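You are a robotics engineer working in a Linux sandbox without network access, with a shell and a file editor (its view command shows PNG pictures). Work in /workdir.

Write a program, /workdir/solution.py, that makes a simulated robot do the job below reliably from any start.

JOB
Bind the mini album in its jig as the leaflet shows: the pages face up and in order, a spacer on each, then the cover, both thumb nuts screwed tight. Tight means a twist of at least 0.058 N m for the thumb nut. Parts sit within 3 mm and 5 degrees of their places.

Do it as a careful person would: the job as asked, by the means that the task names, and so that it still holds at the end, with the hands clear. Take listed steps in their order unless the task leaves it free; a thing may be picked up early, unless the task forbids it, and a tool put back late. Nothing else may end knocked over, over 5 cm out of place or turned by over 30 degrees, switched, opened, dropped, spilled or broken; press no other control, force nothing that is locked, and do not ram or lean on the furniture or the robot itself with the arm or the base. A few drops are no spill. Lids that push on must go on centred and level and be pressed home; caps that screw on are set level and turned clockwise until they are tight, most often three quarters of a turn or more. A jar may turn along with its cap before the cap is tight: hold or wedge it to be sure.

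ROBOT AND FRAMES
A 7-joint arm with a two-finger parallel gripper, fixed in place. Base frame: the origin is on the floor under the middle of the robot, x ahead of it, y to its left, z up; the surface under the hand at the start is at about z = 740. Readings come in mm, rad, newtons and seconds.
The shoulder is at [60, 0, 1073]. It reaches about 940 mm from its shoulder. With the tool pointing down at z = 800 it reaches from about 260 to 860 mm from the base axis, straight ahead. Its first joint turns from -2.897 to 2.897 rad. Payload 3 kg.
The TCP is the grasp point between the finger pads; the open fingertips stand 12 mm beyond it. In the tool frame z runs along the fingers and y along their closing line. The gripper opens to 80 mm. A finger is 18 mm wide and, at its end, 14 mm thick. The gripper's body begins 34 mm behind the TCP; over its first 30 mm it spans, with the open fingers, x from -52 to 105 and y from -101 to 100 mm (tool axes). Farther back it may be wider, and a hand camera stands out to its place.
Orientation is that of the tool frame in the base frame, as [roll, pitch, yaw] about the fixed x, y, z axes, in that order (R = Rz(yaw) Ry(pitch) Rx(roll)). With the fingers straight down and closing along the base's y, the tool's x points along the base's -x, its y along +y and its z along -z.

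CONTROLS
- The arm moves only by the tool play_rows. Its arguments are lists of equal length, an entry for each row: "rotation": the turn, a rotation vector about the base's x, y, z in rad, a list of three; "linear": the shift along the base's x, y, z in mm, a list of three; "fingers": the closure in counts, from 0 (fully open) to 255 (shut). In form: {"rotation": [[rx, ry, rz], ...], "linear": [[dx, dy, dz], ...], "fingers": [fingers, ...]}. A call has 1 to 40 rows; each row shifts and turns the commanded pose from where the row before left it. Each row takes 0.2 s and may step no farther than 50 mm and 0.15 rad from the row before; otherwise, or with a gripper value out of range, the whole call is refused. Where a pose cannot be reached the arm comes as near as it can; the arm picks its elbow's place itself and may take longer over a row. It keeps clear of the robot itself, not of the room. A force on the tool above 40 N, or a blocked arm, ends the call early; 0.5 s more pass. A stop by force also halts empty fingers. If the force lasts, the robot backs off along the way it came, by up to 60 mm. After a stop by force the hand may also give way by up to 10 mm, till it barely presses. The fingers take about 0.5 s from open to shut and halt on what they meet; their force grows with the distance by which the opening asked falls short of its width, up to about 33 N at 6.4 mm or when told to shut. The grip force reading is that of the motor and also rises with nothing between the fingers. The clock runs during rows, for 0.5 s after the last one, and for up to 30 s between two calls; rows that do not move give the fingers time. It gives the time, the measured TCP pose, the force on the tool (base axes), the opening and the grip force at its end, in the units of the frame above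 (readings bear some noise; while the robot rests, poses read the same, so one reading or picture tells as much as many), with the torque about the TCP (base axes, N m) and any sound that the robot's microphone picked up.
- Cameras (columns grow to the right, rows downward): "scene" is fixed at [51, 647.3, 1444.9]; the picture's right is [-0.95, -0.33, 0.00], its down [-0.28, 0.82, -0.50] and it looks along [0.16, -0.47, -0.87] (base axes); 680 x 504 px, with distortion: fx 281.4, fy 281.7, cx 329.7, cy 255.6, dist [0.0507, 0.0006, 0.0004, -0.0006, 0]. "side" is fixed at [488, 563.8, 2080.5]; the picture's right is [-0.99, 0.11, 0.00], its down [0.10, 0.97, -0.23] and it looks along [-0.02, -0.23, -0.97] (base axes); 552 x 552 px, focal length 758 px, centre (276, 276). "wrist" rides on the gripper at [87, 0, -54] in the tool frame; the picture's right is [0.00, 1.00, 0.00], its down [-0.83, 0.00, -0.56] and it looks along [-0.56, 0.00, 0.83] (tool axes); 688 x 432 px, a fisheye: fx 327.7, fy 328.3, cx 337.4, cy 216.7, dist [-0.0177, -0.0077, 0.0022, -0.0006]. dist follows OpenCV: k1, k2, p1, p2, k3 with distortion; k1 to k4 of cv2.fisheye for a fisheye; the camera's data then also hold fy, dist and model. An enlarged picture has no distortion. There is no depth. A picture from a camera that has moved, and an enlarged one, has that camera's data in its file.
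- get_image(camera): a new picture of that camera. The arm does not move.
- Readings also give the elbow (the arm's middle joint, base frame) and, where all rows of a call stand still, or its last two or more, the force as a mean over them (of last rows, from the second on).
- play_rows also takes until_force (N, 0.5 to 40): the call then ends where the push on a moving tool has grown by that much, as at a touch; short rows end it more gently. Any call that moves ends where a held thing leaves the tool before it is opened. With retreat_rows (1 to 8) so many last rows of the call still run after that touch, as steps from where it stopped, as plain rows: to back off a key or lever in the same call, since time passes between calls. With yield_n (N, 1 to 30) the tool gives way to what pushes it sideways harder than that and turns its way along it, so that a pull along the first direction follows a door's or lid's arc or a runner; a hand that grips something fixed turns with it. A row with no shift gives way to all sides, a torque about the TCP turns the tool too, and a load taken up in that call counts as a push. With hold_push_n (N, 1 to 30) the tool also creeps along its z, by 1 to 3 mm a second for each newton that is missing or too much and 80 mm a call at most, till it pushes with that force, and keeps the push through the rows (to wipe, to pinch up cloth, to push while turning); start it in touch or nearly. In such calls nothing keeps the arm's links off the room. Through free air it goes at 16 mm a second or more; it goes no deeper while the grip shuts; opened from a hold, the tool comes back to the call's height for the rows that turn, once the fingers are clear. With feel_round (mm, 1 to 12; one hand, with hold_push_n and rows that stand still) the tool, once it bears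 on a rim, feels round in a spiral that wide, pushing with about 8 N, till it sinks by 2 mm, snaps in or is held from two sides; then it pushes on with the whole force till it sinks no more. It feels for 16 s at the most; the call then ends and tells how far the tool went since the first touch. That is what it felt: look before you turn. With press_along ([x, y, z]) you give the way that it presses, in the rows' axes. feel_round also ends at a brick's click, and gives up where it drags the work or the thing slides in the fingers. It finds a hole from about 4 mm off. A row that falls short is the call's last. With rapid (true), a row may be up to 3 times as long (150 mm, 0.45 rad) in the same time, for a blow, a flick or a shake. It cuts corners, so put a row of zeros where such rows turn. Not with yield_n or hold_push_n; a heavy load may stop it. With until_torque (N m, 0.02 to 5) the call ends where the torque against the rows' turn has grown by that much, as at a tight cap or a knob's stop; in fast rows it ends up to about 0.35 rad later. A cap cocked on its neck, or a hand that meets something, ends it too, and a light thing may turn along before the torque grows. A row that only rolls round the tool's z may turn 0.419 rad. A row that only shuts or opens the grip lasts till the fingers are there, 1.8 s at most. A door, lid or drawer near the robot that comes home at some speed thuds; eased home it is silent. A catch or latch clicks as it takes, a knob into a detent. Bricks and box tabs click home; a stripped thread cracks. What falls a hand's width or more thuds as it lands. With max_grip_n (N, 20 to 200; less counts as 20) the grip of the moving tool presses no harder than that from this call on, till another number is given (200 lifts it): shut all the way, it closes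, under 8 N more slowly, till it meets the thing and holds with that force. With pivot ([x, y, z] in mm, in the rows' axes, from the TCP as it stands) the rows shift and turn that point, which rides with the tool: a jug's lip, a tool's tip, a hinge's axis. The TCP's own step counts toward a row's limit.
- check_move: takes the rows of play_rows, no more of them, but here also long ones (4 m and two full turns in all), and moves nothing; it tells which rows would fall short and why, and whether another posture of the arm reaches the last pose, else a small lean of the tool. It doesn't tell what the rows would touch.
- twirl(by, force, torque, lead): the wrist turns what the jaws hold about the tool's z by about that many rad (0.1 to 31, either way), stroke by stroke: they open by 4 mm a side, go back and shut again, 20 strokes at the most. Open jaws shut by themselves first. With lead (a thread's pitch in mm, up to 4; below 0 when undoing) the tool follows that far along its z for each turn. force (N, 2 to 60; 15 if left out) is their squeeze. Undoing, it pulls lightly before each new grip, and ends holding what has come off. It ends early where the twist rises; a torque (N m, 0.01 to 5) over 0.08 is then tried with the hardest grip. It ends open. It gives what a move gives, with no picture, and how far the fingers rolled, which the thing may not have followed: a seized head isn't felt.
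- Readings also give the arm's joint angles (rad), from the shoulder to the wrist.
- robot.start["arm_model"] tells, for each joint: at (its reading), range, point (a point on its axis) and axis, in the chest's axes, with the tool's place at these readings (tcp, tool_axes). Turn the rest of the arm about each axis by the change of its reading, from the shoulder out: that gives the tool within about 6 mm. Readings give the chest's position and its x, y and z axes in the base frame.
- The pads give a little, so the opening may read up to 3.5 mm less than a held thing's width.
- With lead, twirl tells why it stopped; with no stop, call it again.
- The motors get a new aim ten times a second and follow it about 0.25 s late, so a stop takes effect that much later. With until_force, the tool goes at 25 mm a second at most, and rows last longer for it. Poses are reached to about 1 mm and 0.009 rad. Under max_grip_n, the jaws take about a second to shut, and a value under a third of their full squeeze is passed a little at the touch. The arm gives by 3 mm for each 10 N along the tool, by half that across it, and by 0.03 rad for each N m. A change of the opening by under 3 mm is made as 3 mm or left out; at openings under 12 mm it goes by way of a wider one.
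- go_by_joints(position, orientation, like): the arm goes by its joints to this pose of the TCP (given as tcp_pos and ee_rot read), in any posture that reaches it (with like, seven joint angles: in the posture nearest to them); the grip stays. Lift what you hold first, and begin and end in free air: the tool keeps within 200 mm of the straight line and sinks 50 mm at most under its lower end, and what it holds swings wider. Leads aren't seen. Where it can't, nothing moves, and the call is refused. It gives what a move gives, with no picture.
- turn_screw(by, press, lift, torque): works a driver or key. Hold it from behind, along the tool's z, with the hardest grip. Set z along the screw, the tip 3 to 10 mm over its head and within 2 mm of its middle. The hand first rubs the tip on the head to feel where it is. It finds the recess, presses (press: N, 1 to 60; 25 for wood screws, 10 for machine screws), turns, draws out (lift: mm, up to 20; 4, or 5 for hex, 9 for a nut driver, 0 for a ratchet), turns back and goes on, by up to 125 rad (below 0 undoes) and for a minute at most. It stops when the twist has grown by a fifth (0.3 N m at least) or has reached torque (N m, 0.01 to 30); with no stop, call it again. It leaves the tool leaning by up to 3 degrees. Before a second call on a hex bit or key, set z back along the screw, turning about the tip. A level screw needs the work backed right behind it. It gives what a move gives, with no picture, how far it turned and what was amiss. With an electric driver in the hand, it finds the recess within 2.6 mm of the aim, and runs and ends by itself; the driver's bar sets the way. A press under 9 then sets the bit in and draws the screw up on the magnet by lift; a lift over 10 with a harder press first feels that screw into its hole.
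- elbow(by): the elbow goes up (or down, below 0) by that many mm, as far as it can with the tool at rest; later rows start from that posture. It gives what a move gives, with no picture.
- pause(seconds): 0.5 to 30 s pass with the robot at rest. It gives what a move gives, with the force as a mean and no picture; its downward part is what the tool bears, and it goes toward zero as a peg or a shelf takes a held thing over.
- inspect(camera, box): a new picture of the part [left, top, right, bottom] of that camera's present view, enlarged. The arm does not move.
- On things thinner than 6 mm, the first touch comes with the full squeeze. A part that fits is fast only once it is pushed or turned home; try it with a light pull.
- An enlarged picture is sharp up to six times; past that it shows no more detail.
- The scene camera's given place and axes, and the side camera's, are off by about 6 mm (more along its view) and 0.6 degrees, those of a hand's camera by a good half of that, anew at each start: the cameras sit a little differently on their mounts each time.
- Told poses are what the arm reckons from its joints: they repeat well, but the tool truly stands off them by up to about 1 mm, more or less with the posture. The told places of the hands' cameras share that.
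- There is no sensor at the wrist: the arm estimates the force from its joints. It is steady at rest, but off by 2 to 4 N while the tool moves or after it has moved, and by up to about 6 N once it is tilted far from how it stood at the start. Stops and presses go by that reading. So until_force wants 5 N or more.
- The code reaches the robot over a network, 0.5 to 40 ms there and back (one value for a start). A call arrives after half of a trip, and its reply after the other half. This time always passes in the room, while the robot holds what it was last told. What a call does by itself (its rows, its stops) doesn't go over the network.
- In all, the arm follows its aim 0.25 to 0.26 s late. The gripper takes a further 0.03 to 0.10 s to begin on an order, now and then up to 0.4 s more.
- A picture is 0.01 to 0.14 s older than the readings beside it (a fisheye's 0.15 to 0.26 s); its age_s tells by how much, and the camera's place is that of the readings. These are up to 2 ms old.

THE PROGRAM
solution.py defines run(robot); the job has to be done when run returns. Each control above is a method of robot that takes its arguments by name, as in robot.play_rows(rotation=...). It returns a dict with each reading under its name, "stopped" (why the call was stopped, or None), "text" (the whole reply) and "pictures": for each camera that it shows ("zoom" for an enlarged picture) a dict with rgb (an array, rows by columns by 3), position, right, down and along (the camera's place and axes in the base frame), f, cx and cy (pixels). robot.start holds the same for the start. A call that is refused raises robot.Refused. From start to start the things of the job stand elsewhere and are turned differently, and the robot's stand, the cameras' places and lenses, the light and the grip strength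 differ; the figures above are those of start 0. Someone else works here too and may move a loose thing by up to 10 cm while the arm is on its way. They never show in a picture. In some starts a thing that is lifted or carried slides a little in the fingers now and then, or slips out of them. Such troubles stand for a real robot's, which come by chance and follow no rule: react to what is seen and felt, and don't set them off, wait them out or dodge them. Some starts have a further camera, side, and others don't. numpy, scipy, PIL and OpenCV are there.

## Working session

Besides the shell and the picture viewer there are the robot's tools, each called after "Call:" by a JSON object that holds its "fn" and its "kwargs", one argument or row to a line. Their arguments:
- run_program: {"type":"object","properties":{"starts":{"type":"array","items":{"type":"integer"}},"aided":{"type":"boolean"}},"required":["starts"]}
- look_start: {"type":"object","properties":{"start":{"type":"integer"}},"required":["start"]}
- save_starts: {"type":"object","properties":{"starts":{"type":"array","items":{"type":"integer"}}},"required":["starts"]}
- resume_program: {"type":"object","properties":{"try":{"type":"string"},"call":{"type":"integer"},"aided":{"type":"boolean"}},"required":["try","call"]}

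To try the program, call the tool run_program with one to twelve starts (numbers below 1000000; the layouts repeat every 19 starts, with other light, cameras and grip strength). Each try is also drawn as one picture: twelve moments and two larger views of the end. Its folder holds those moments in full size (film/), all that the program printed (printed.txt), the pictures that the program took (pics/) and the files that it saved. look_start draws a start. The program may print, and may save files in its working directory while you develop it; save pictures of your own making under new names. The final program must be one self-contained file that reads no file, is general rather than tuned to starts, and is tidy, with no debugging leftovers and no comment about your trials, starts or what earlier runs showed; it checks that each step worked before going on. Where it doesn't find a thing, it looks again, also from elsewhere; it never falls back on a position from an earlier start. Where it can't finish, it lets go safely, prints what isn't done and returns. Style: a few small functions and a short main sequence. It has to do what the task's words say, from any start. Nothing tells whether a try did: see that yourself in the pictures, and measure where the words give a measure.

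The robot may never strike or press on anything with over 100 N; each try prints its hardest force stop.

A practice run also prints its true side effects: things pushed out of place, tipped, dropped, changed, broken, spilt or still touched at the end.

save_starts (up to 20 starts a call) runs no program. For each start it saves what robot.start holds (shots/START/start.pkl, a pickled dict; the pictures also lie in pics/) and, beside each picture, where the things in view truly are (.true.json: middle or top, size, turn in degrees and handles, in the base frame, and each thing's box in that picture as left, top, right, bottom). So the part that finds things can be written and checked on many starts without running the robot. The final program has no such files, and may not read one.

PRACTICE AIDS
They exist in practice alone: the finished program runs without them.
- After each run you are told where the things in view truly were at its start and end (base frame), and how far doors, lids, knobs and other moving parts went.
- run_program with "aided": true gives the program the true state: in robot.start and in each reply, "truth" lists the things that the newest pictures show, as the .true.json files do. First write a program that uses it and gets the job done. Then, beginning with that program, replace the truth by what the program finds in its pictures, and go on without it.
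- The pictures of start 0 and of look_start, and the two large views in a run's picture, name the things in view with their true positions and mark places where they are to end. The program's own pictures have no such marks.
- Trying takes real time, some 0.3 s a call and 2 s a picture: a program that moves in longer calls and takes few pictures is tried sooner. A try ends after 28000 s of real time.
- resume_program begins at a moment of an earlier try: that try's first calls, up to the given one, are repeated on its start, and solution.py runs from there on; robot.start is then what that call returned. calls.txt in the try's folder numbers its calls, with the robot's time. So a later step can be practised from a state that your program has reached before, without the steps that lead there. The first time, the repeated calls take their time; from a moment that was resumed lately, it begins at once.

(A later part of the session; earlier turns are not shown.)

Call:
{"fn": "run_program", "kwargs": {
  "starts": [223,224,225,226,227,228,229,230,231,232,233,234]
}}

```text
start 223: the program ran to its end; ended at 937 s after 341 calls; force stops 0; side effects: none; picture: runs/049_start223/film.png
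truly, at the start (base frame, mm): heart page middle [387.0, 378.0, 755.0], turned -44.0 degrees; spacer strip middle [368.0, 148.0, 754.0], turned -56.0 degrees; star page middle [639.0, 22.0, 755.0], turned -47.0 degrees; spacer strip middle [396.0, 167.0, 754.0], turned -56.0 degrees; leaf page middle [322.0, 315.0, 755.0], turned -47.0 degrees; spacer strip middle [424.0, 186.0, 754.0], turned -56.0 degrees; butterfly page middle [764.0, 151.0, 755.0], turned -41.0 degrees; spacer strip middle [452.0, 205.0, 754.0], turned -56.0 degrees; flower page middle [451.0, 440.0, 755.0], turned -48.0 degrees; spacer strip middle [480.0, 225.0, 754.0], turned -56.0 degrees; album cover middle [702.0, 86.0, 753.0], turned -43.0 degrees; thumb nut middle [245.0, 379.0, 746.0], turned -103.0 degrees; thumb nut middle [540.0, 110.0, 746.0], turned 158.0 degrees; spacer rest middle [424.0, 186.0, 746.0], turned -56.0 degrees
truly, at the end (base frame, mm): heart page middle [560.0, 259.0, 762.0], turned -45.0 degrees; spacer strip middle [574.0, 273.0, 786.0], turned -45.0 degrees; star page middle [560.0, 258.0, 768.0], turned -45.0 degrees; spacer strip middle [574.0, 273.0, 781.0], turned -44.0 degrees; leaf page middle [560.0, 258.0, 774.0], turned -45.0 degrees; spacer strip middle [574.0, 273.0, 775.0], turned -45.0 degrees; butterfly page middle [560.0, 258.0, 780.0], turned -45.0 degrees; spacer strip middle [574.0, 273.0, 769.0], turned -45.0 degrees; flower page middle [559.0, 258.0, 785.0], turned -45.0 degrees; spacer strip middle [574.0, 273.0, 763.0], turned -45.0 degrees; album cover middle [560.0, 258.0, 790.0], turned -45.0 degrees; thumb nut middle [542.0, 305.0, 797.0], turned 77.0 degrees; thumb nut middle [606.0, 241.0, 797.0], turned -20.0 degrees; album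 back middle [560.0, 258.0, 778.0], turned -45.0 degrees; spacer rest middle [424.0, 186.0, 746.0], turned -56.0 degrees; page rest middle [387.0, 378.0, 746.0], turned -46.0 degrees
The butterfly page slipped out of the fingers; looking for it.

start 224: the program ran to its end; ended at 1007 s after 361 calls; force stops 0; side effects: none; picture: runs/049_start224/film.png
truly, at the start (base frame, mm): heart page middle [383.0, -209.0, 755.0], turned -139.0 degrees; spacer strip middle [174.0, -274.0, 754.0], turned -127.0 degrees; star page middle [10.0, -488.0, 755.0], turned -141.0 degrees; spacer strip middle [202.0, -295.0, 754.0], turned -127.0 degrees; leaf page middle [326.0, -140.0, 755.0], turned -142.0 degrees; spacer strip middle [229.0, -315.0, 754.0], turned -127.0 degrees; butterfly page middle [131.0, -621.0, 755.0], turned -135.0 degrees; spacer strip middle [256.0, -336.0, 754.0], turned -127.0 degrees; flower page middle [440.0, -279.0, 755.0], turned -143.0 degrees; spacer strip middle [283.0, -357.0, 754.0], turned -127.0 degrees; album cover middle [71.0, -554.0, 753.0], turned -137.0 degrees; thumb nut middle [307.0, -540.0, 746.0], turned -48.0 degrees; thumb nut middle [106.0, -351.0, 746.0], turned 149.0 degrees; page rest middle [71.0, -554.0, 746.0], turned -138.0 degrees
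truly, at the end (base frame, mm): heart page middle [293.0, -454.0, 762.0], turned -135.0 degrees; spacer strip middle [308.0, -468.0, 786.0], turned -135.0 degrees; star page middle [293.0, -453.0, 768.0], turned -135.0 degrees; spacer strip middle [308.0, -468.0, 781.0], turned -135.0 degrees; leaf page middle [293.0, -454.0, 774.0], turned -134.0 degrees; spacer strip middle [308.0, -468.0, 775.0], turned -134.0 degrees; butterfly page middle [293.0, -453.0, 780.0], turned -134.0 degrees; spacer strip middle [308.0, -468.0, 763.0], turned -135.0 degrees; flower page middle [293.0, -454.0, 785.0], turned -134.0 degrees; spacer strip middle [308.0, -468.0, 769.0], turned -134.0 degrees; album cover middle [293.0, -453.0, 790.0], turned -135.0 degrees; thumb nut middle [277.0, -500.0, 797.0], turned 130.0 degrees; thumb nut middle [340.0, -436.0, 797.0], turned 11.0 degrees; album back middle [293.0, -453.0, 778.0], turned -135.0 degrees; spacer rest middle [229.0, -315.0, 746.0], turned -127.0 degrees; page rest middle [383.0, -209.0, 746.0], turned -141.0 degrees

start 225: the program ran to its end; ended at 948 s after 349 calls; force stops 0; side effects: none; picture: runs/049_start225/film.png
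truly, at the start (base frame, mm): heart page middle [445.0, 432.0, 755.0], turned -27.0 degrees; spacer strip middle [471.0, 156.0, 754.0], turned -34.0 degrees; star page middle [620.0, 52.0, 755.0], turned -53.0 degrees; spacer strip middle [490.0, 185.0, 754.0], turned -34.0 degrees; leaf page middle [401.0, 354.0, 755.0], turned -30.0 degrees; spacer strip middle [509.0, 213.0, 754.0], turned -34.0 degrees; butterfly page middle [758.0, 167.0, 755.0], turned -47.0 degrees; spacer strip middle [528.0, 241.0, 754.0], turned -34.0 degrees; flower page middle [488.0, 511.0, 755.0], turned -31.0 degrees; spacer strip middle [546.0, 270.0, 754.0], turned -34.0 degrees; album cover middle [689.0, 110.0, 753.0], turned -49.0 degrees; thumb nut middle [636.0, 457.0, 746.0], turned 44.0 degrees; thumb nut middle [734.0, 384.0, 746.0], turned 55.0 degrees; spacer rest middle [509.0, 213.0, 746.0], turned -34.0 degrees; album back middle [630.0, 329.0, 778.0], turned -45.0 degrees; page rest middle [445.0, 432.0, 746.0], turned -29.0 degrees
truly, at the end (base frame, mm): heart page middle [630.0, 329.0, 762.0], turned -45.0 degrees; spacer strip middle [645.0, 344.0, 786.0], turned -45.0 degrees; star page middle [630.0, 329.0, 768.0], turned -45.0 degrees; spacer strip middle [645.0, 344.0, 781.0], turned -45.0 degrees; leaf page middle [630.0, 329.0, 774.0], turned -45.0 degrees; spacer strip middle [645.0, 344.0, 775.0], turned -45.0 degrees; butterfly page middle [630.0, 329.0, 780.0], turned -45.0 degrees; spacer strip middle [645.0, 344.0, 769.0], turned -45.0 degrees; flower page middle [630.0, 329.0, 785.0], turned -45.0 degrees; spacer strip middle [645.0, 344.0, 763.0], turned -45.0 degrees; album cover middle [630.0, 329.0, 790.0], turned -45.0 degrees; thumb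 nut middle [677.0, 312.0, 797.0], turned -156.0 degrees; thumb nut middle [613.0, 376.0, 797.0], turned 92.0 degrees; album back middle [630.0, 329.0, 778.0], turned -45.0 degrees; spacer rest middle [509.0, 213.0, 746.0], turned -34.0 degrees; page rest middle [689.0, 110.0, 746.0], turned -50.0 degrees

start 226: the program ran to its end; ended at 1071 s after 405 calls; force stops 0; side effects: none; picture: runs/049_start226/film.png
truly, at the start (base frame, mm): heart page middle [378.0, 542.0, 755.0], turned -52.0 degrees; spacer strip middle [408.0, 242.0, 754.0], turned -42.0 degrees; star page middle [595.0, 122.0, 755.0], turned -47.0 degrees; spacer strip middle [431.0, 267.0, 754.0], turned -42.0 degrees; leaf page middle [305.0, 489.0, 755.0], turned -55.0 degrees; spacer strip middle [454.0, 293.0, 754.0], turned -42.0 degrees; butterfly page middle [720.0, 252.0, 755.0], turned -41.0 degrees; spacer strip middle [476.0, 318.0, 754.0], turned -42.0 degrees; flower page middle [451.0, 595.0, 755.0], turned -56.0 degrees; spacer strip middle [499.0, 343.0, 754.0], turned -42.0 degrees; album cover middle [658.0, 187.0, 753.0], turned -43.0 degrees; thumb nut middle [528.0, 519.0, 746.0], turned -30.0 degrees; thumb nut middle [458.0, 446.0, 746.0], turned -109.0 degrees; spacer rest middle [454.0, 293.0, 746.0], turned -42.0 degrees; album back middle [559.0, 400.0, 778.0], turned -45.0 degrees; page rest middle [378.0, 542.0, 746.0], turned -54.0 degrees
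truly, at the end (base frame, mm): heart page middle [560.0, 400.0, 762.0], turned -45.0 degrees; spacer strip middle [574.0, 414.0, 786.0], turned -45.0 degrees; star page middle [559.0, 400.0, 768.0], turned -45.0 degrees; spacer strip middle [574.0, 414.0, 781.0], turned -45.0 degrees; leaf page middle [559.0, 399.0, 774.0], turned -45.0 degrees; spacer strip middle [574.0, 414.0, 775.0], turned -45.0 degrees; butterfly page middle [559.0, 400.0, 780.0], turned -45.0 degrees; spacer strip middle [574.0, 414.0, 769.0], turned -45.0 degrees; flower page middle [559.0, 399.0, 785.0], turned -45.0 degrees; spacer strip middle [574.0, 415.0, 763.0], turned -45.0 degrees; album cover middle [559.0, 399.0, 790.0], turned -45.0 degrees; thumb nut middle [542.0, 446.0, 797.0], turned 138.0 degrees; thumb nut middle [606.0, 383.0, 797.0], turned 144.0 degrees; album back middle [559.0, 400.0, 778.0], turned -45.0 degrees; spacer rest middle [454.0, 293.0, 746.0], turned -42.0 degrees; page rest middle [658.0, 187.0, 746.0], turned -44.0 degrees
The star page slipped out of the fingers; looking for it.

start 227: the program ran to its end; ended at 1064 s after 363 calls; force stops 0; side effects: none; picture: runs/049_start227/film.png
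truly, at the start (base frame, mm): heart page middle [382.0, 455.0, 755.0], turned -56.0 degrees; spacer strip middle [421.0, 144.0, 754.0], turned -41.0 degrees; star page middle [590.0, 36.0, 755.0], turned -53.0 degrees; spacer strip middle [444.0, 170.0, 754.0], turned -41.0 degrees; leaf page middle [306.0, 407.0, 755.0], turned -59.0 degrees; spacer strip middle [466.0, 195.0, 754.0], turned -41.0 degrees; butterfly page middle [729.0, 151.0, 755.0], turned -47.0 degrees; spacer strip middle [489.0, 221.0, 754.0], turned -41.0 degrees; flower page middle [458.0, 502.0, 755.0], turned -60.0 degrees; spacer strip middle [511.0, 246.0, 754.0], turned -41.0 degrees; album cover middle [660.0, 93.0, 753.0], turned -49.0 degrees; thumb nut middle [619.0, 402.0, 746.0], turned 36.0 degrees; thumb nut middle [782.0, 210.0, 746.0], turned -19.0 degrees; spacer rest middle [466.0, 195.0, 746.0], turned -41.0 degrees; page rest middle [660.0, 93.0, 746.0], turned -50.0 degrees
truly, at the end (base frame, mm): heart page middle [560.0, 329.0, 762.0], turned -45.0 degrees; spacer strip middle [574.0, 344.0, 786.0], turned -45.0 degrees; star page middle [560.0, 329.0, 768.0], turned -45.0 degrees; spacer strip middle [575.0, 343.0, 781.0], turned -45.0 degrees; leaf page middle [560.0, 329.0, 774.0], turned -45.0 degrees; spacer strip middle [575.0, 343.0, 775.0], turned -45.0 degrees; butterfly page middle [560.0, 329.0, 780.0], turned -45.0 degrees; spacer strip middle [575.0, 344.0, 769.0], turned -45.0 degrees; flower page middle [560.0, 329.0, 785.0], turned -45.0 degrees; spacer strip middle [574.0, 344.0, 763.0], turned -45.0 degrees; album cover middle [560.0, 329.0, 790.0], turned -45.0 degrees; thumb nut middle [543.0, 375.0, 797.0], turned -153.0 degrees; thumb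 nut middle [607.0, 312.0, 797.0], turned -81.0 degrees; album back middle [560.0, 329.0, 778.0], turned -45.0 degrees; page rest middle [382.0, 455.0, 746.0], turned -58.0 degrees; spacer rest middle [466.0, 195.0, 746.0], turned -41.0 degrees
The thumb nut slipped out of the fingers; looking for it.
The thumb nut slipped out of the fingers; looking for it.

start 228: the program ran to its end; ended at 937 s after 349 calls; force stops 0; side effects: none; picture: runs/049_start228/film.png
truly, at the start (base frame, mm): heart page middle [331.0, 414.0, 755.0], turned -29.0 degrees; spacer strip middle [408.0, 176.0, 754.0], turned -37.0 degrees; star page middle [570.0, 105.0, 755.0], turned -64.0 degrees; spacer strip middle [428.0, 204.0, 754.0], turned -37.0 degrees; leaf page middle [285.0, 337.0, 755.0], turned -32.0 degrees; spacer strip middle [449.0, 231.0, 754.0], turned -37.0 degrees; butterfly page middle [726.0, 193.0, 755.0], turned -58.0 degrees; spacer strip middle [469.0, 258.0, 754.0], turned -37.0 degrees; flower page middle [377.0, 491.0, 755.0], turned -33.0 degrees; spacer strip middle [489.0, 285.0, 754.0], turned -37.0 degrees; album cover middle [648.0, 149.0, 753.0], turned -60.0 degrees; thumb nut middle [436.0, 554.0, 746.0], turned 18.0 degrees; thumb nut middle [597.0, 430.0, 746.0], turned 108.0 degrees
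truly, at the end (base frame, mm): heart page middle [560.0, 328.0, 762.0], turned -45.0 degrees; spacer strip middle [574.0, 343.0, 786.0], turned -45.0 degrees; star page middle [560.0, 328.0, 768.0], turned -45.0 degrees; spacer strip middle [574.0, 343.0, 775.0], turned -45.0 degrees; leaf page middle [560.0, 328.0, 774.0], turned -45.0 degrees; spacer strip middle [574.0, 343.0, 769.0], turned -45.0 degrees; butterfly page middle [560.0, 328.0, 780.0], turned -45.0 degrees; spacer strip middle [574.0, 343.0, 763.0], turned -45.0 degrees; flower page middle [560.0, 328.0, 785.0], turned -45.0 degrees; spacer strip middle [574.0, 343.0, 781.0], turned -45.0 degrees; album cover middle [560.0, 328.0, 790.0], turned -45.0 degrees; thumb nut middle [606.0, 312.0, 797.0], turned -134.0 degrees; thumb nut middle [542.0, 375.0, 797.0], turned -42.0 degrees; album back middle [560.0, 328.0, 778.0], turned -45.0 degrees; spacer rest middle [449.0, 231.0, 746.0], turned -37.0 degrees; page rest middle [648.0, 149.0, 746.0], turned -61.0 degrees

start 229: the program ran to its end; ended at 1009 s after 359 calls; force stops 0; side effects: none; picture: runs/049_start229/film.png
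truly, at the start (base frame, mm): heart page middle [358.0, 368.0, 755.0], turned -47.0 degrees; spacer strip middle [434.0, 168.0, 754.0], turned -43.0 degrees; star page middle [607.0, 46.0, 755.0], turned -50.0 degrees; spacer strip middle [457.0, 193.0, 754.0], turned -43.0 degrees; leaf page middle [290.0, 309.0, 755.0], turned -50.0 degrees; spacer strip middle [480.0, 218.0, 754.0], turned -43.0 degrees; butterfly page middle [739.0, 168.0, 755.0], turned -44.0 degrees; spacer strip middle [504.0, 243.0, 754.0], turned -43.0 degrees; flower page middle [425.0, 428.0, 755.0], turned -51.0 degrees; spacer strip middle [527.0, 268.0, 754.0], turned -43.0 degrees; album cover middle [673.0, 107.0, 753.0], turned -46.0 degrees; thumb nut middle [482.0, 518.0, 746.0], turned -86.0 degrees; thumb nut middle [589.0, 406.0, 746.0], turned -87.0 degrees; spacer rest middle [480.0, 218.0, 746.0], turned -43.0 degrees; page rest middle [358.0, 368.0, 746.0], turned -49.0 degrees; album back middle [595.0, 293.0, 778.0], turned -45.0 degrees
truly, at the end (base frame, mm): heart page middle [595.0, 293.0, 762.0], turned -45.0 degrees; spacer strip middle [610.0, 308.0, 781.0], turned -45.0 degrees; star page middle [595.0, 293.0, 768.0], turned -45.0 degrees; spacer strip middle [610.0, 308.0, 775.0], turned -45.0 degrees; leaf page middle [595.0, 293.0, 774.0], turned -45.0 degrees; spacer strip middle [610.0, 307.0, 769.0], turned -45.0 degrees; butterfly page middle [595.0, 293.0, 780.0], turned -45.0 degrees; spacer strip middle [610.0, 307.0, 763.0], turned -45.0 degrees; flower page middle [595.0, 293.0, 785.0], turned -45.0 degrees; spacer strip middle [610.0, 308.0, 786.0], turned -45.0 degrees; album cover middle [595.0, 293.0, 790.0], turned -45.0 degrees; thumb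 nut middle [642.0, 276.0, 797.0], turned 112.0 degrees; thumb nut middle [578.0, 340.0, 797.0], turned -64.0 degrees; album back middle [595.0, 293.0, 778.0], turned -45.0 degrees; spacer rest middle [479.0, 216.0, 746.0], turned -43.0 degrees; page rest middle [673.0, 107.0, 746.0], turned -47.0 degrees

start 230: the program ran to its end; ended at 973 s after 358 calls; force stops 0; side effects: none; picture: runs/049_start230/film.png
truly, at the start (base frame, mm): heart page middle [262.0, 381.0, 755.0], turned -42.0 degrees; spacer strip middle [362.0, 169.0, 754.0], turned -41.0 degrees; star page middle [532.0, 13.0, 755.0], turned -54.0 degrees; spacer strip middle [384.0, 194.0, 754.0], turned -41.0 degrees; leaf page middle [199.0, 316.0, 755.0], turned -45.0 degrees; spacer strip middle [407.0, 220.0, 754.0], turned -41.0 degrees; butterfly page middle [672.0, 125.0, 755.0], turned -48.0 degrees; spacer strip middle [429.0, 245.0, 754.0], turned -41.0 degrees; flower page middle [324.0, 445.0, 755.0], turned -46.0 degrees; spacer strip middle [451.0, 271.0, 754.0], turned -41.0 degrees; album cover middle [602.0, 69.0, 753.0], turned -50.0 degrees; thumb nut middle [648.0, 286.0, 746.0], turned 63.0 degrees; thumb nut middle [497.0, 160.0, 746.0], turned 32.0 degrees; page rest middle [602.0, 69.0, 746.0], turned -51.0 degrees; spacer rest middle [407.0, 220.0, 746.0], turned -41.0 degrees; album back middle [524.0, 293.0, 778.0], turned -45.0 degrees
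truly, at the end (base frame, mm): heart page middle [524.0, 293.0, 762.0], turned -45.0 degrees; spacer strip middle [539.0, 308.0, 781.0], turned -45.0 degrees; star page middle [524.0, 293.0, 768.0], turned -45.0 degrees; spacer strip middle [539.0, 308.0, 775.0], turned -45.0 degrees; leaf page middle [524.0, 293.0, 774.0], turned -45.0 degrees; spacer strip middle [539.0, 307.0, 769.0], turned -45.0 degrees; butterfly page middle [524.0, 293.0, 780.0], turned -45.0 degrees; spacer strip middle [539.0, 307.0, 763.0], turned -45.0 degrees; flower page middle [524.0, 293.0, 785.0], turned -45.0 degrees; spacer strip middle [538.0, 308.0, 786.0], turned -45.0 degrees; album cover middle [524.0, 293.0, 790.0], turned -45.0 degrees; thumb nut middle [507.0, 340.0, 797.0], turned -90.0 degrees; thumb nut middle [571.0, 276.0, 797.0], turned -124.0 degrees; album back middle [524.0, 293.0, 778.0], turned -45.0 degrees; spacer rest middle [407.0, 220.0, 746.0], turned -41.0 degrees; page rest middle [602.0, 69.0, 746.0], turned -51.0 degrees

start 231: the program ran to its end; ended at 1015 s after 363 calls; force stops 0; side effects: none; picture: runs/049_start231/film.png
truly, at the start (base frame, mm): heart page middle [-13.0, 483.0, 755.0], turned 13.0 degrees; spacer strip middle [180.0, 317.0, 754.0], turned -17.0 degrees; star page middle [410.0, 399.0, 755.0], turned -12.0 degrees; spacer strip middle [190.0, 350.0, 754.0], turned -17.0 degrees; leaf page middle [3.0, 395.0, 755.0], turned 10.0 degrees; spacer strip middle [200.0, 382.0, 754.0], turned -17.0 degrees; butterfly page middle [439.0, 577.0, 755.0], turned -6.0 degrees; spacer strip middle [209.0, 415.0, 754.0], turned -17.0 degrees; flower page middle [-30.0, 572.0, 755.0], turned 9.0 degrees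; spacer strip middle [219.0, 448.0, 754.0], turned -17.0 degrees; album cover middle [425.0, 488.0, 753.0], turned -8.0 degrees; thumb nut middle [105.0, 447.0, 746.0], turned 7.0 degrees; thumb nut middle [230.0, 587.0, 746.0], turned -69.0 degrees; spacer rest middle [200.0, 382.0, 746.0], turned -17.0 degrees; album back middle [213.0, 528.0, 778.0], turned 0.0 degrees; page rest middle [-13.0, 483.0, 746.0], turned 11.0 degrees
truly, at the end (base frame, mm): heart page middle [213.0, 528.0, 762.0], turned 0.0 degrees; spacer strip middle [213.0, 549.0, 786.0], turned 0.0 degrees; star page middle [213.0, 528.0, 768.0], turned 0.0 degrees; spacer strip middle [213.0, 549.0, 781.0], turned 0.0 degrees; leaf page middle [213.0, 528.0, 774.0], turned 0.0 degrees; spacer strip middle [213.0, 549.0, 769.0], turned 0.0 degrees; butterfly page middle [213.0, 528.0, 780.0], turned 0.0 degrees; spacer strip middle [213.0, 549.0, 763.0], turned 0.0 degrees; flower page middle [213.0, 528.0, 785.0], turned 0.0 degrees; spacer strip middle [213.0, 549.0, 775.0], turned 0.0 degrees; album cover middle [213.0, 528.0, 790.0], turned 0.0 degrees; thumb nut middle [258.0, 549.0, 797.0], turned -157.0 degrees; thumb nut middle [168.0, 549.0, 797.0], turned 125.0 degrees; album back middle [213.0, 528.0, 778.0], turned 0.0 degrees; spacer rest middle [200.0, 382.0, 746.0], turned -17.0 degrees; page rest middle [-13.0, 483.0, 746.0], turned 11.0 degrees

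start 232: the program ran to its end; ended at 898 s after 341 calls; force stops 0; side effects: none; picture: runs/049_start232/film.png
truly, at the start (base frame, mm): heart page middle [333.0, 427.0, 755.0], turned -39.0 degrees; spacer strip middle [375.0, 146.0, 754.0], turned -26.0 degrees; star page middle [584.0, 44.0, 755.0], turned -57.0 degrees; spacer strip middle [390.0, 177.0, 754.0], turned -26.0 degrees; leaf page middle [275.0, 359.0, 755.0], turned -42.0 degrees; spacer strip middle [405.0, 207.0, 754.0], turned -26.0 degrees; butterfly page middle [729.0, 151.0, 755.0], turned -51.0 degrees; spacer strip middle [420.0, 238.0, 754.0], turned -26.0 degrees; flower page middle [392.0, 495.0, 755.0], turned -43.0 degrees; spacer strip middle [435.0, 268.0, 754.0], turned -26.0 degrees; album cover middle [656.0, 98.0, 753.0], turned -53.0 degrees; thumb nut middle [656.0, 275.0, 746.0], turned -68.0 degrees; thumb nut middle [500.0, 120.0, 746.0], turned 55.0 degrees; page rest middle [656.0, 98.0, 746.0], turned -54.0 degrees; spacer rest middle [405.0, 207.0, 746.0], turned -26.0 degrees; album back middle [524.0, 293.0, 778.0], turned -45.0 degrees
truly, at the end (base frame, mm): heart page middle [524.0, 294.0, 762.0], turned -45.0 degrees; spacer strip middle [539.0, 308.0, 786.0], turned -45.0 degrees; star page middle [525.0, 293.0, 768.0], turned -45.0 degrees; spacer strip middle [539.0, 308.0, 781.0], turned -45.0 degrees; leaf page middle [524.0, 293.0, 774.0], turned -45.0 degrees; spacer strip middle [539.0, 308.0, 775.0], turned -45.0 degrees; butterfly page middle [525.0, 293.0, 780.0], turned -45.0 degrees; spacer strip middle [539.0, 308.0, 763.0], turned -45.0 degrees; flower page middle [525.0, 294.0, 785.0], turned -45.0 degrees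; spacer strip middle [539.0, 308.0, 769.0], turned -45.0 degrees; album cover middle [525.0, 293.0, 790.0], turned -45.0 degrees; thumb nut middle [571.0, 277.0, 797.0], turned 106.0 degrees; thumb nut middle [507.0, 340.0, 797.0], turned -102.0 degrees; album back middle [524.0, 293.0, 778.0], turned -45.0 degrees; spacer rest middle [405.0, 207.0, 746.0], turned -26.0 degrees; page rest middle [333.0, 427.0, 746.0], turned -41.0 degrees

start 233: the program ran to its end; ended at 997 s after 359 calls; force stops 0; side effects: none; picture: runs/049_start233/film.png
truly, at the start (base frame, mm): heart page middle [218.0, 456.0, 755.0], turned -44.0 degrees; spacer strip middle [319.0, 201.0, 754.0], turned -32.0 degrees; star page middle [496.0, 78.0, 755.0], turned -43.0 degrees; spacer strip middle [337.0, 230.0, 754.0], turned -32.0 degrees; leaf page middle [154.0, 393.0, 755.0], turned -47.0 degrees; spacer strip middle [355.0, 259.0, 754.0], turned -32.0 degrees; butterfly page middle [612.0, 216.0, 755.0], turned -37.0 degrees; spacer strip middle [373.0, 287.0, 754.0], turned -32.0 degrees; flower page middle [283.0, 519.0, 755.0], turned -48.0 degrees; spacer strip middle [392.0, 316.0, 754.0], turned -32.0 degrees; album cover middle [554.0, 147.0, 753.0], turned -39.0 degrees; thumb nut middle [455.0, 451.0, 746.0], turned -90.0 degrees; thumb nut middle [540.0, 373.0, 746.0], turned -166.0 degrees; page rest middle [218.0, 456.0, 746.0], turned -46.0 degrees; pine tree card middle [74.0, 892.0, 791.0], turned -45.0 degrees
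truly, at the end (base frame, mm): heart page middle [453.0, 365.0, 762.0], turned -45.0 degrees; spacer strip middle [468.0, 380.0, 786.0], turned -45.0 degrees; star page middle [453.0, 365.0, 768.0], turned -45.0 degrees; spacer strip middle [468.0, 380.0, 775.0], turned -45.0 degrees; leaf page middle [453.0, 365.0, 774.0], turned -45.0 degrees; spacer strip middle [468.0, 380.0, 769.0], turned -45.0 degrees; butterfly page middle [453.0, 365.0, 780.0], turned -45.0 degrees; spacer strip middle [468.0, 379.0, 763.0], turned -45.0 degrees; flower page middle [453.0, 365.0, 785.0], turned -45.0 degrees; spacer strip middle [468.0, 380.0, 781.0], turned -45.0 degrees; album cover middle [453.0, 365.0, 790.0], turned -45.0 degrees; thumb nut middle [436.0, 411.0, 797.0], turned 110.0 degrees; thumb nut middle [500.0, 348.0, 797.0], turned 38.0 degrees; album back middle [453.0, 365.0, 778.0], turned -45.0 degrees; spacer rest middle [355.0, 259.0, 746.0], turned -32.0 degrees; page rest middle [218.0, 456.0, 746.0], turned -46.0 degrees

start 234: the program ran to its end; ended at 845 s after 492 calls; force stops 0; side effects: none; picture: runs/049_start234/film.png
truly, at the start (base frame, mm): heart page middle [397.0, -218.0, 755.0], turned -128.0 degrees; spacer strip middle [136.0, -322.0, 754.0], turned -145.0 degrees; star page middle [16.0, -493.0, 755.0], turned -143.0 degrees; spacer strip middle [155.0, -350.0, 754.0], turned -145.0 degrees; leaf page middle [329.0, -160.0, 755.0], turned -131.0 degrees; spacer strip middle [175.0, -378.0, 754.0], turned -145.0 degrees; butterfly page middle [131.0, -632.0, 755.0], turned -137.0 degrees; spacer strip middle [194.0, -406.0, 754.0], turned -145.0 degrees; flower page middle [466.0, -276.0, 755.0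], turned -132.0 degrees; spacer strip middle [214.0, -433.0, 754.0], turned -145.0 degrees; album cover middle [73.0, -562.0, 753.0], turned -139.0 degrees; thumb nut middle [296.0, -292.0, 746.0], turned -112.0 degrees; thumb nut middle [218.0, -669.0, 746.0], turned -121.0 degrees; album back middle [293.0, -453.0, 778.0], turned -135.0 degrees; page rest middle [397.0, -218.0, 746.0], turned -130.0 degrees; spacer rest middle [175.0, -378.0, 746.0], turned -145.0 degrees
truly, at the end (base frame, mm): heart page middle [294.0, -454.0, 762.0], turned -135.0 degrees; spacer strip middle [308.0, -469.0, 780.0], turned -135.0 degrees; star page middle [293.0, -454.0, 768.0], turned -135.0 degrees; spacer strip middle [308.0, -469.0, 774.0], turned -135.0 degrees; leaf page middle [293.0, -454.0, 773.0], turned -135.0 degrees; spacer strip middle [308.0, -469.0, 769.0], turned -135.0 degrees; butterfly page middle [293.0, -454.0, 779.0], turned -135.0 degrees; spacer strip middle [308.0, -469.0, 763.0], turned -135.0 degrees; flower page middle [294.0, -454.0, 785.0], turned -135.0 degrees; spacer strip middle [308.0, -468.0, 786.0], turned -135.0 degrees; album cover middle [294.0, -454.0, 789.0], turned -135.0 degrees; thumb nut middle [296.0, -292.0, 746.0], turned -112.0 degrees; thumb nut middle [292.0, -444.0, 800.0], turned -46.0 degrees; album back middle [293.0, -454.0, 778.0], turned -135.0 degrees; spacer rest middle [175.0, -378.0, 746.0], turned -145.0 degrees; leaflet middle [504.0, -575.0, 873.0], turned -152.0 degrees
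The heart page slipped out of the fingers; looking for it.
The spacer strip slipped out of the fingers; looking for it.
The spacer strip slipped out of the fingers; looking for it.
The thumb nut slipped out of the fingers; looking for it.
The thumb nut slipped out of the fingers; looking for it.
Stopped: a thumb nut does not go on its post. Not done: thumb nut, thumb nut, last tightening of both nuts
```

```bash
cd /workdir; cp solution.py final_candidate.py; cp vis.py vis_v049.py; cp arm.py arm_v049.py; cp main.py main_v049.py; ls runs/049_start234/pics | tail -30; grep -v play_rows runs/049_start234/calls.txt | tail -32
```

```text
432_zoom.json
432_zoom.png
434_wrist.json
434_wrist.png
436_wrist.json
436_wrist.png
439_zoom.json
439_zoom.png
448_zoom.json
448_zoom.png
450_wrist.json
450_wrist.png
452_zoom.json
452_zoom.png
462_zoom.json
462_zoom.png
464_wrist.json
464_wrist.png
466_zoom.json
466_zoom.png
469_wrist.json
469_wrist.png
471_zoom.json
471_zoom.png
477_zoom.json
477_zoom.png
486_zoom.json
486_zoom.png
492_zoom.json
492_zoom.png
328 565.3 s inspect
330 567.0 s inspect
333 574.1 s inspect
339 582.6 s inspect
341 585.3 s get_image
343 590.6 s inspect
350 604.7 s inspect
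352 606.4 s inspect
354 608.1 s inspect
357 615.1 s inspect
363 623.5 s inspect
365 626.0 s get_image
367 631.8 s inspect
374 645.7 s inspect
376 647.6 s inspect
378 649.4 s inspect
381 656.4 s inspect
387 665.1 s inspect
389 667.7 s get_image
391 669.7 s get_image
393 673.1 s inspect
402 690.3 s inspect
404 692.8 s get_image
406 697.6 s inspect
415 714.6 s inspect
417 717.0 s get_image
419 720.3 s inspect
422 724.0 s get_image
424 727.6 s inspect
430 743.0 s inspect
438 754.5 s inspect
444 765.3 s inspect
```

View /workdir/runs/049_start234/film.png

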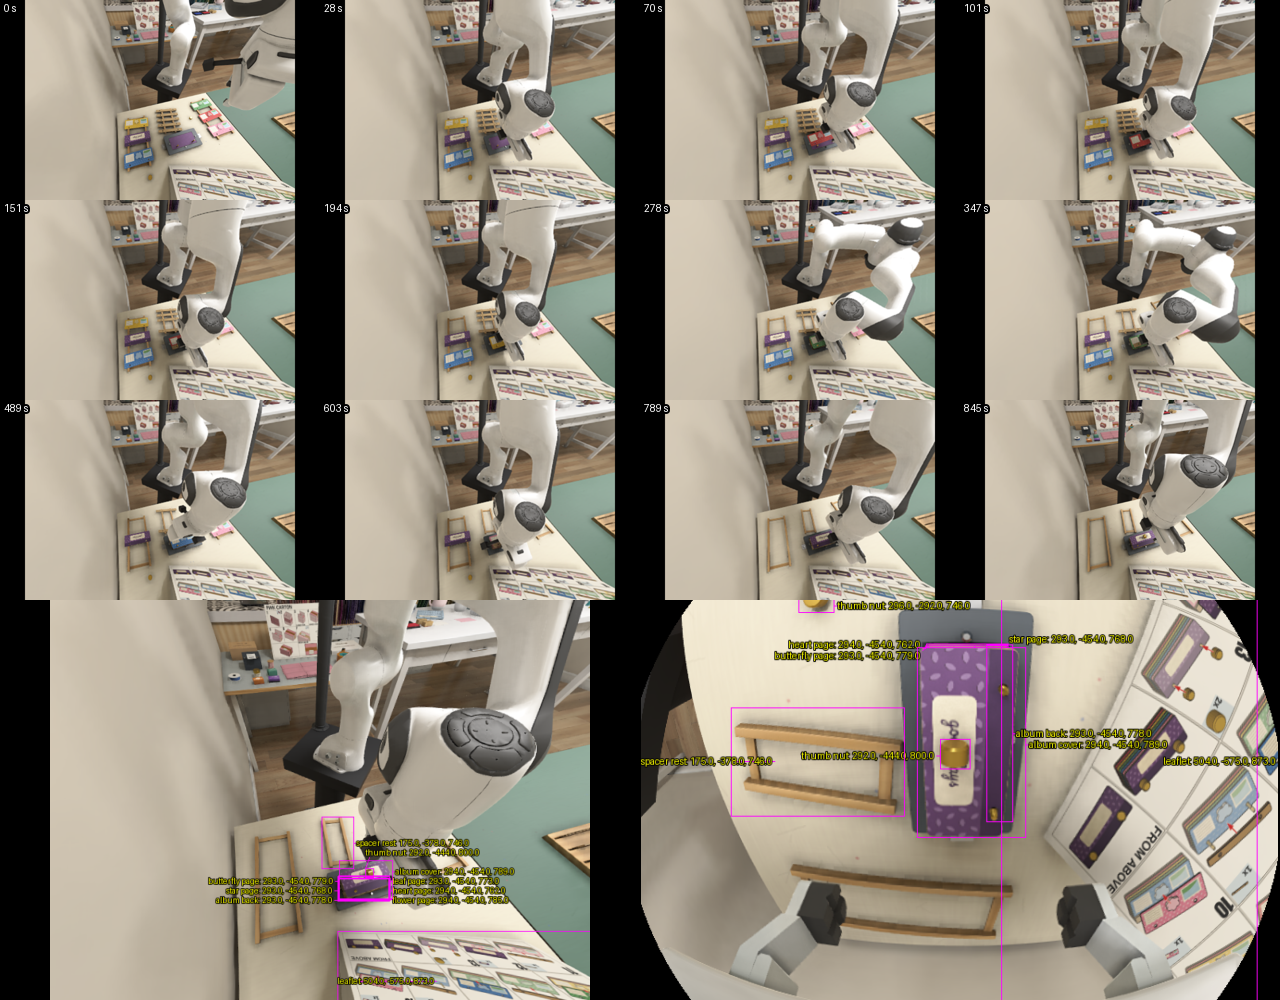

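```bash
cd /workdir; ls runs/049_start234/pics/*.png | tail -16; python - <<'EOF'
import glob,cv2,numpy as np
fs=sorted(glob.glob('/workdir/runs/049_start234/pics/*.png'))[-12:]
ims=[]
for f in fs:
    im=cv2.imread(f); h,w=im.shape[:2]; s=480/max(h,w); im=cv2.resize(im,None,fx=s,fy=s)
    c=np.zeros((480,480,3),np.uint8); c[:im.shape[0],:im.shape[1]]=im
    cv2.putText(c,f.split('/')[-1],(4,16),0,0.6,(0,255,255),1); ims.append(c)
cv2.imwrite('/workdir/v/a.png',np.vstack([np.hstack(ims[i:i+4]) for i in (0,4,8)]))
EOF
sed -n '385,450p' runs/049_start234/calls.txt | tr '\n' ';'
```

```text
runs/049_start234/pics/426_zoom.png
runs/049_start234/pics/432_zoom.png
runs/049_start234/pics/434_wrist.png
runs/049_start234/pics/436_wrist.png
runs/049_start234/pics/439_zoom.png
runs/049_start234/pics/448_zoom.png
runs/049_start234/pics/450_wrist.png
runs/049_start234/pics/452_zoom.png
runs/049_start234/pics/462_zoom.png
runs/049_start234/pics/464_wrist.png
runs/049_start234/pics/466_zoom.png
runs/049_start234/pics/469_wrist.png
runs/049_start234/pics/471_zoom.png
runs/049_start234/pics/477_zoom.png
runs/049_start234/pics/486_zoom.png
runs/049_start234/pics/492_zoom.png
385 664.0 s play_rows;386 665.1 s play_rows;387 665.1 s inspect;388 667.6 s play_rows;389 667.7 s get_image;390 669.6 s play_rows;391 669.7 s get_image;392 673.1 s play_rows;393 673.1 s inspect;394 675.3 s play_rows;395 680.9 s play_rows;396 682.0 s play_rows;397 683.9 s play_rows;398 685.3 s play_rows;399 686.4 s play_rows;400 689.0 s play_rows;401 690.3 s play_rows;402 690.3 s inspect;403 692.7 s play_rows;404 692.8 s get_image;405 697.6 s play_rows;406 697.6 s inspect;407 698.8 s play_rows;408 704.1 s play_rows;409 705.3 s play_rows;410 707.2 s play_rows;411 708.6 s play_rows;412 709.7 s play_rows;413 713.2 s play_rows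;414 714.6 s play_rows;415 714.6 s inspect;416 717.0 s play_rows;417 717.0 s get_image;418 720.3 s play_rows;419 720.3 s inspect;420 721.4 s play_rows;421 723.9 s play_rows;422 724.0 s get_image;423 727.6 s play_rows;424 727.6 s inspect;425 729.0 s play_rows;426 734.6 s play_rows;427 735.7 s play_rows;428 737.6 s play_rows;429 743.0 s play_rows;430 743.0 s inspect;431 743.9 s play_rows;432 745.6 s play_rows;433 748.3 s play_rows;434 749.5 s play_rows;435 751.6 s play_rows;436 753.1 s play_rows;437 754.5 s play_rows;438 754.5 s inspect;439 755.9 s play_rows;440 761.3 s play_rows;441 762.4 s play_rows;442 763.5 s play_rows;443 765.3 s play_rows;444 765.3 s inspect;445 766.5 s play_rows;446 768.5 s play_rows;447 769.8 s play_rows;448 771.8 s play_rows;449 773.1 s play_rows;450 775.2 s play_rows;
```

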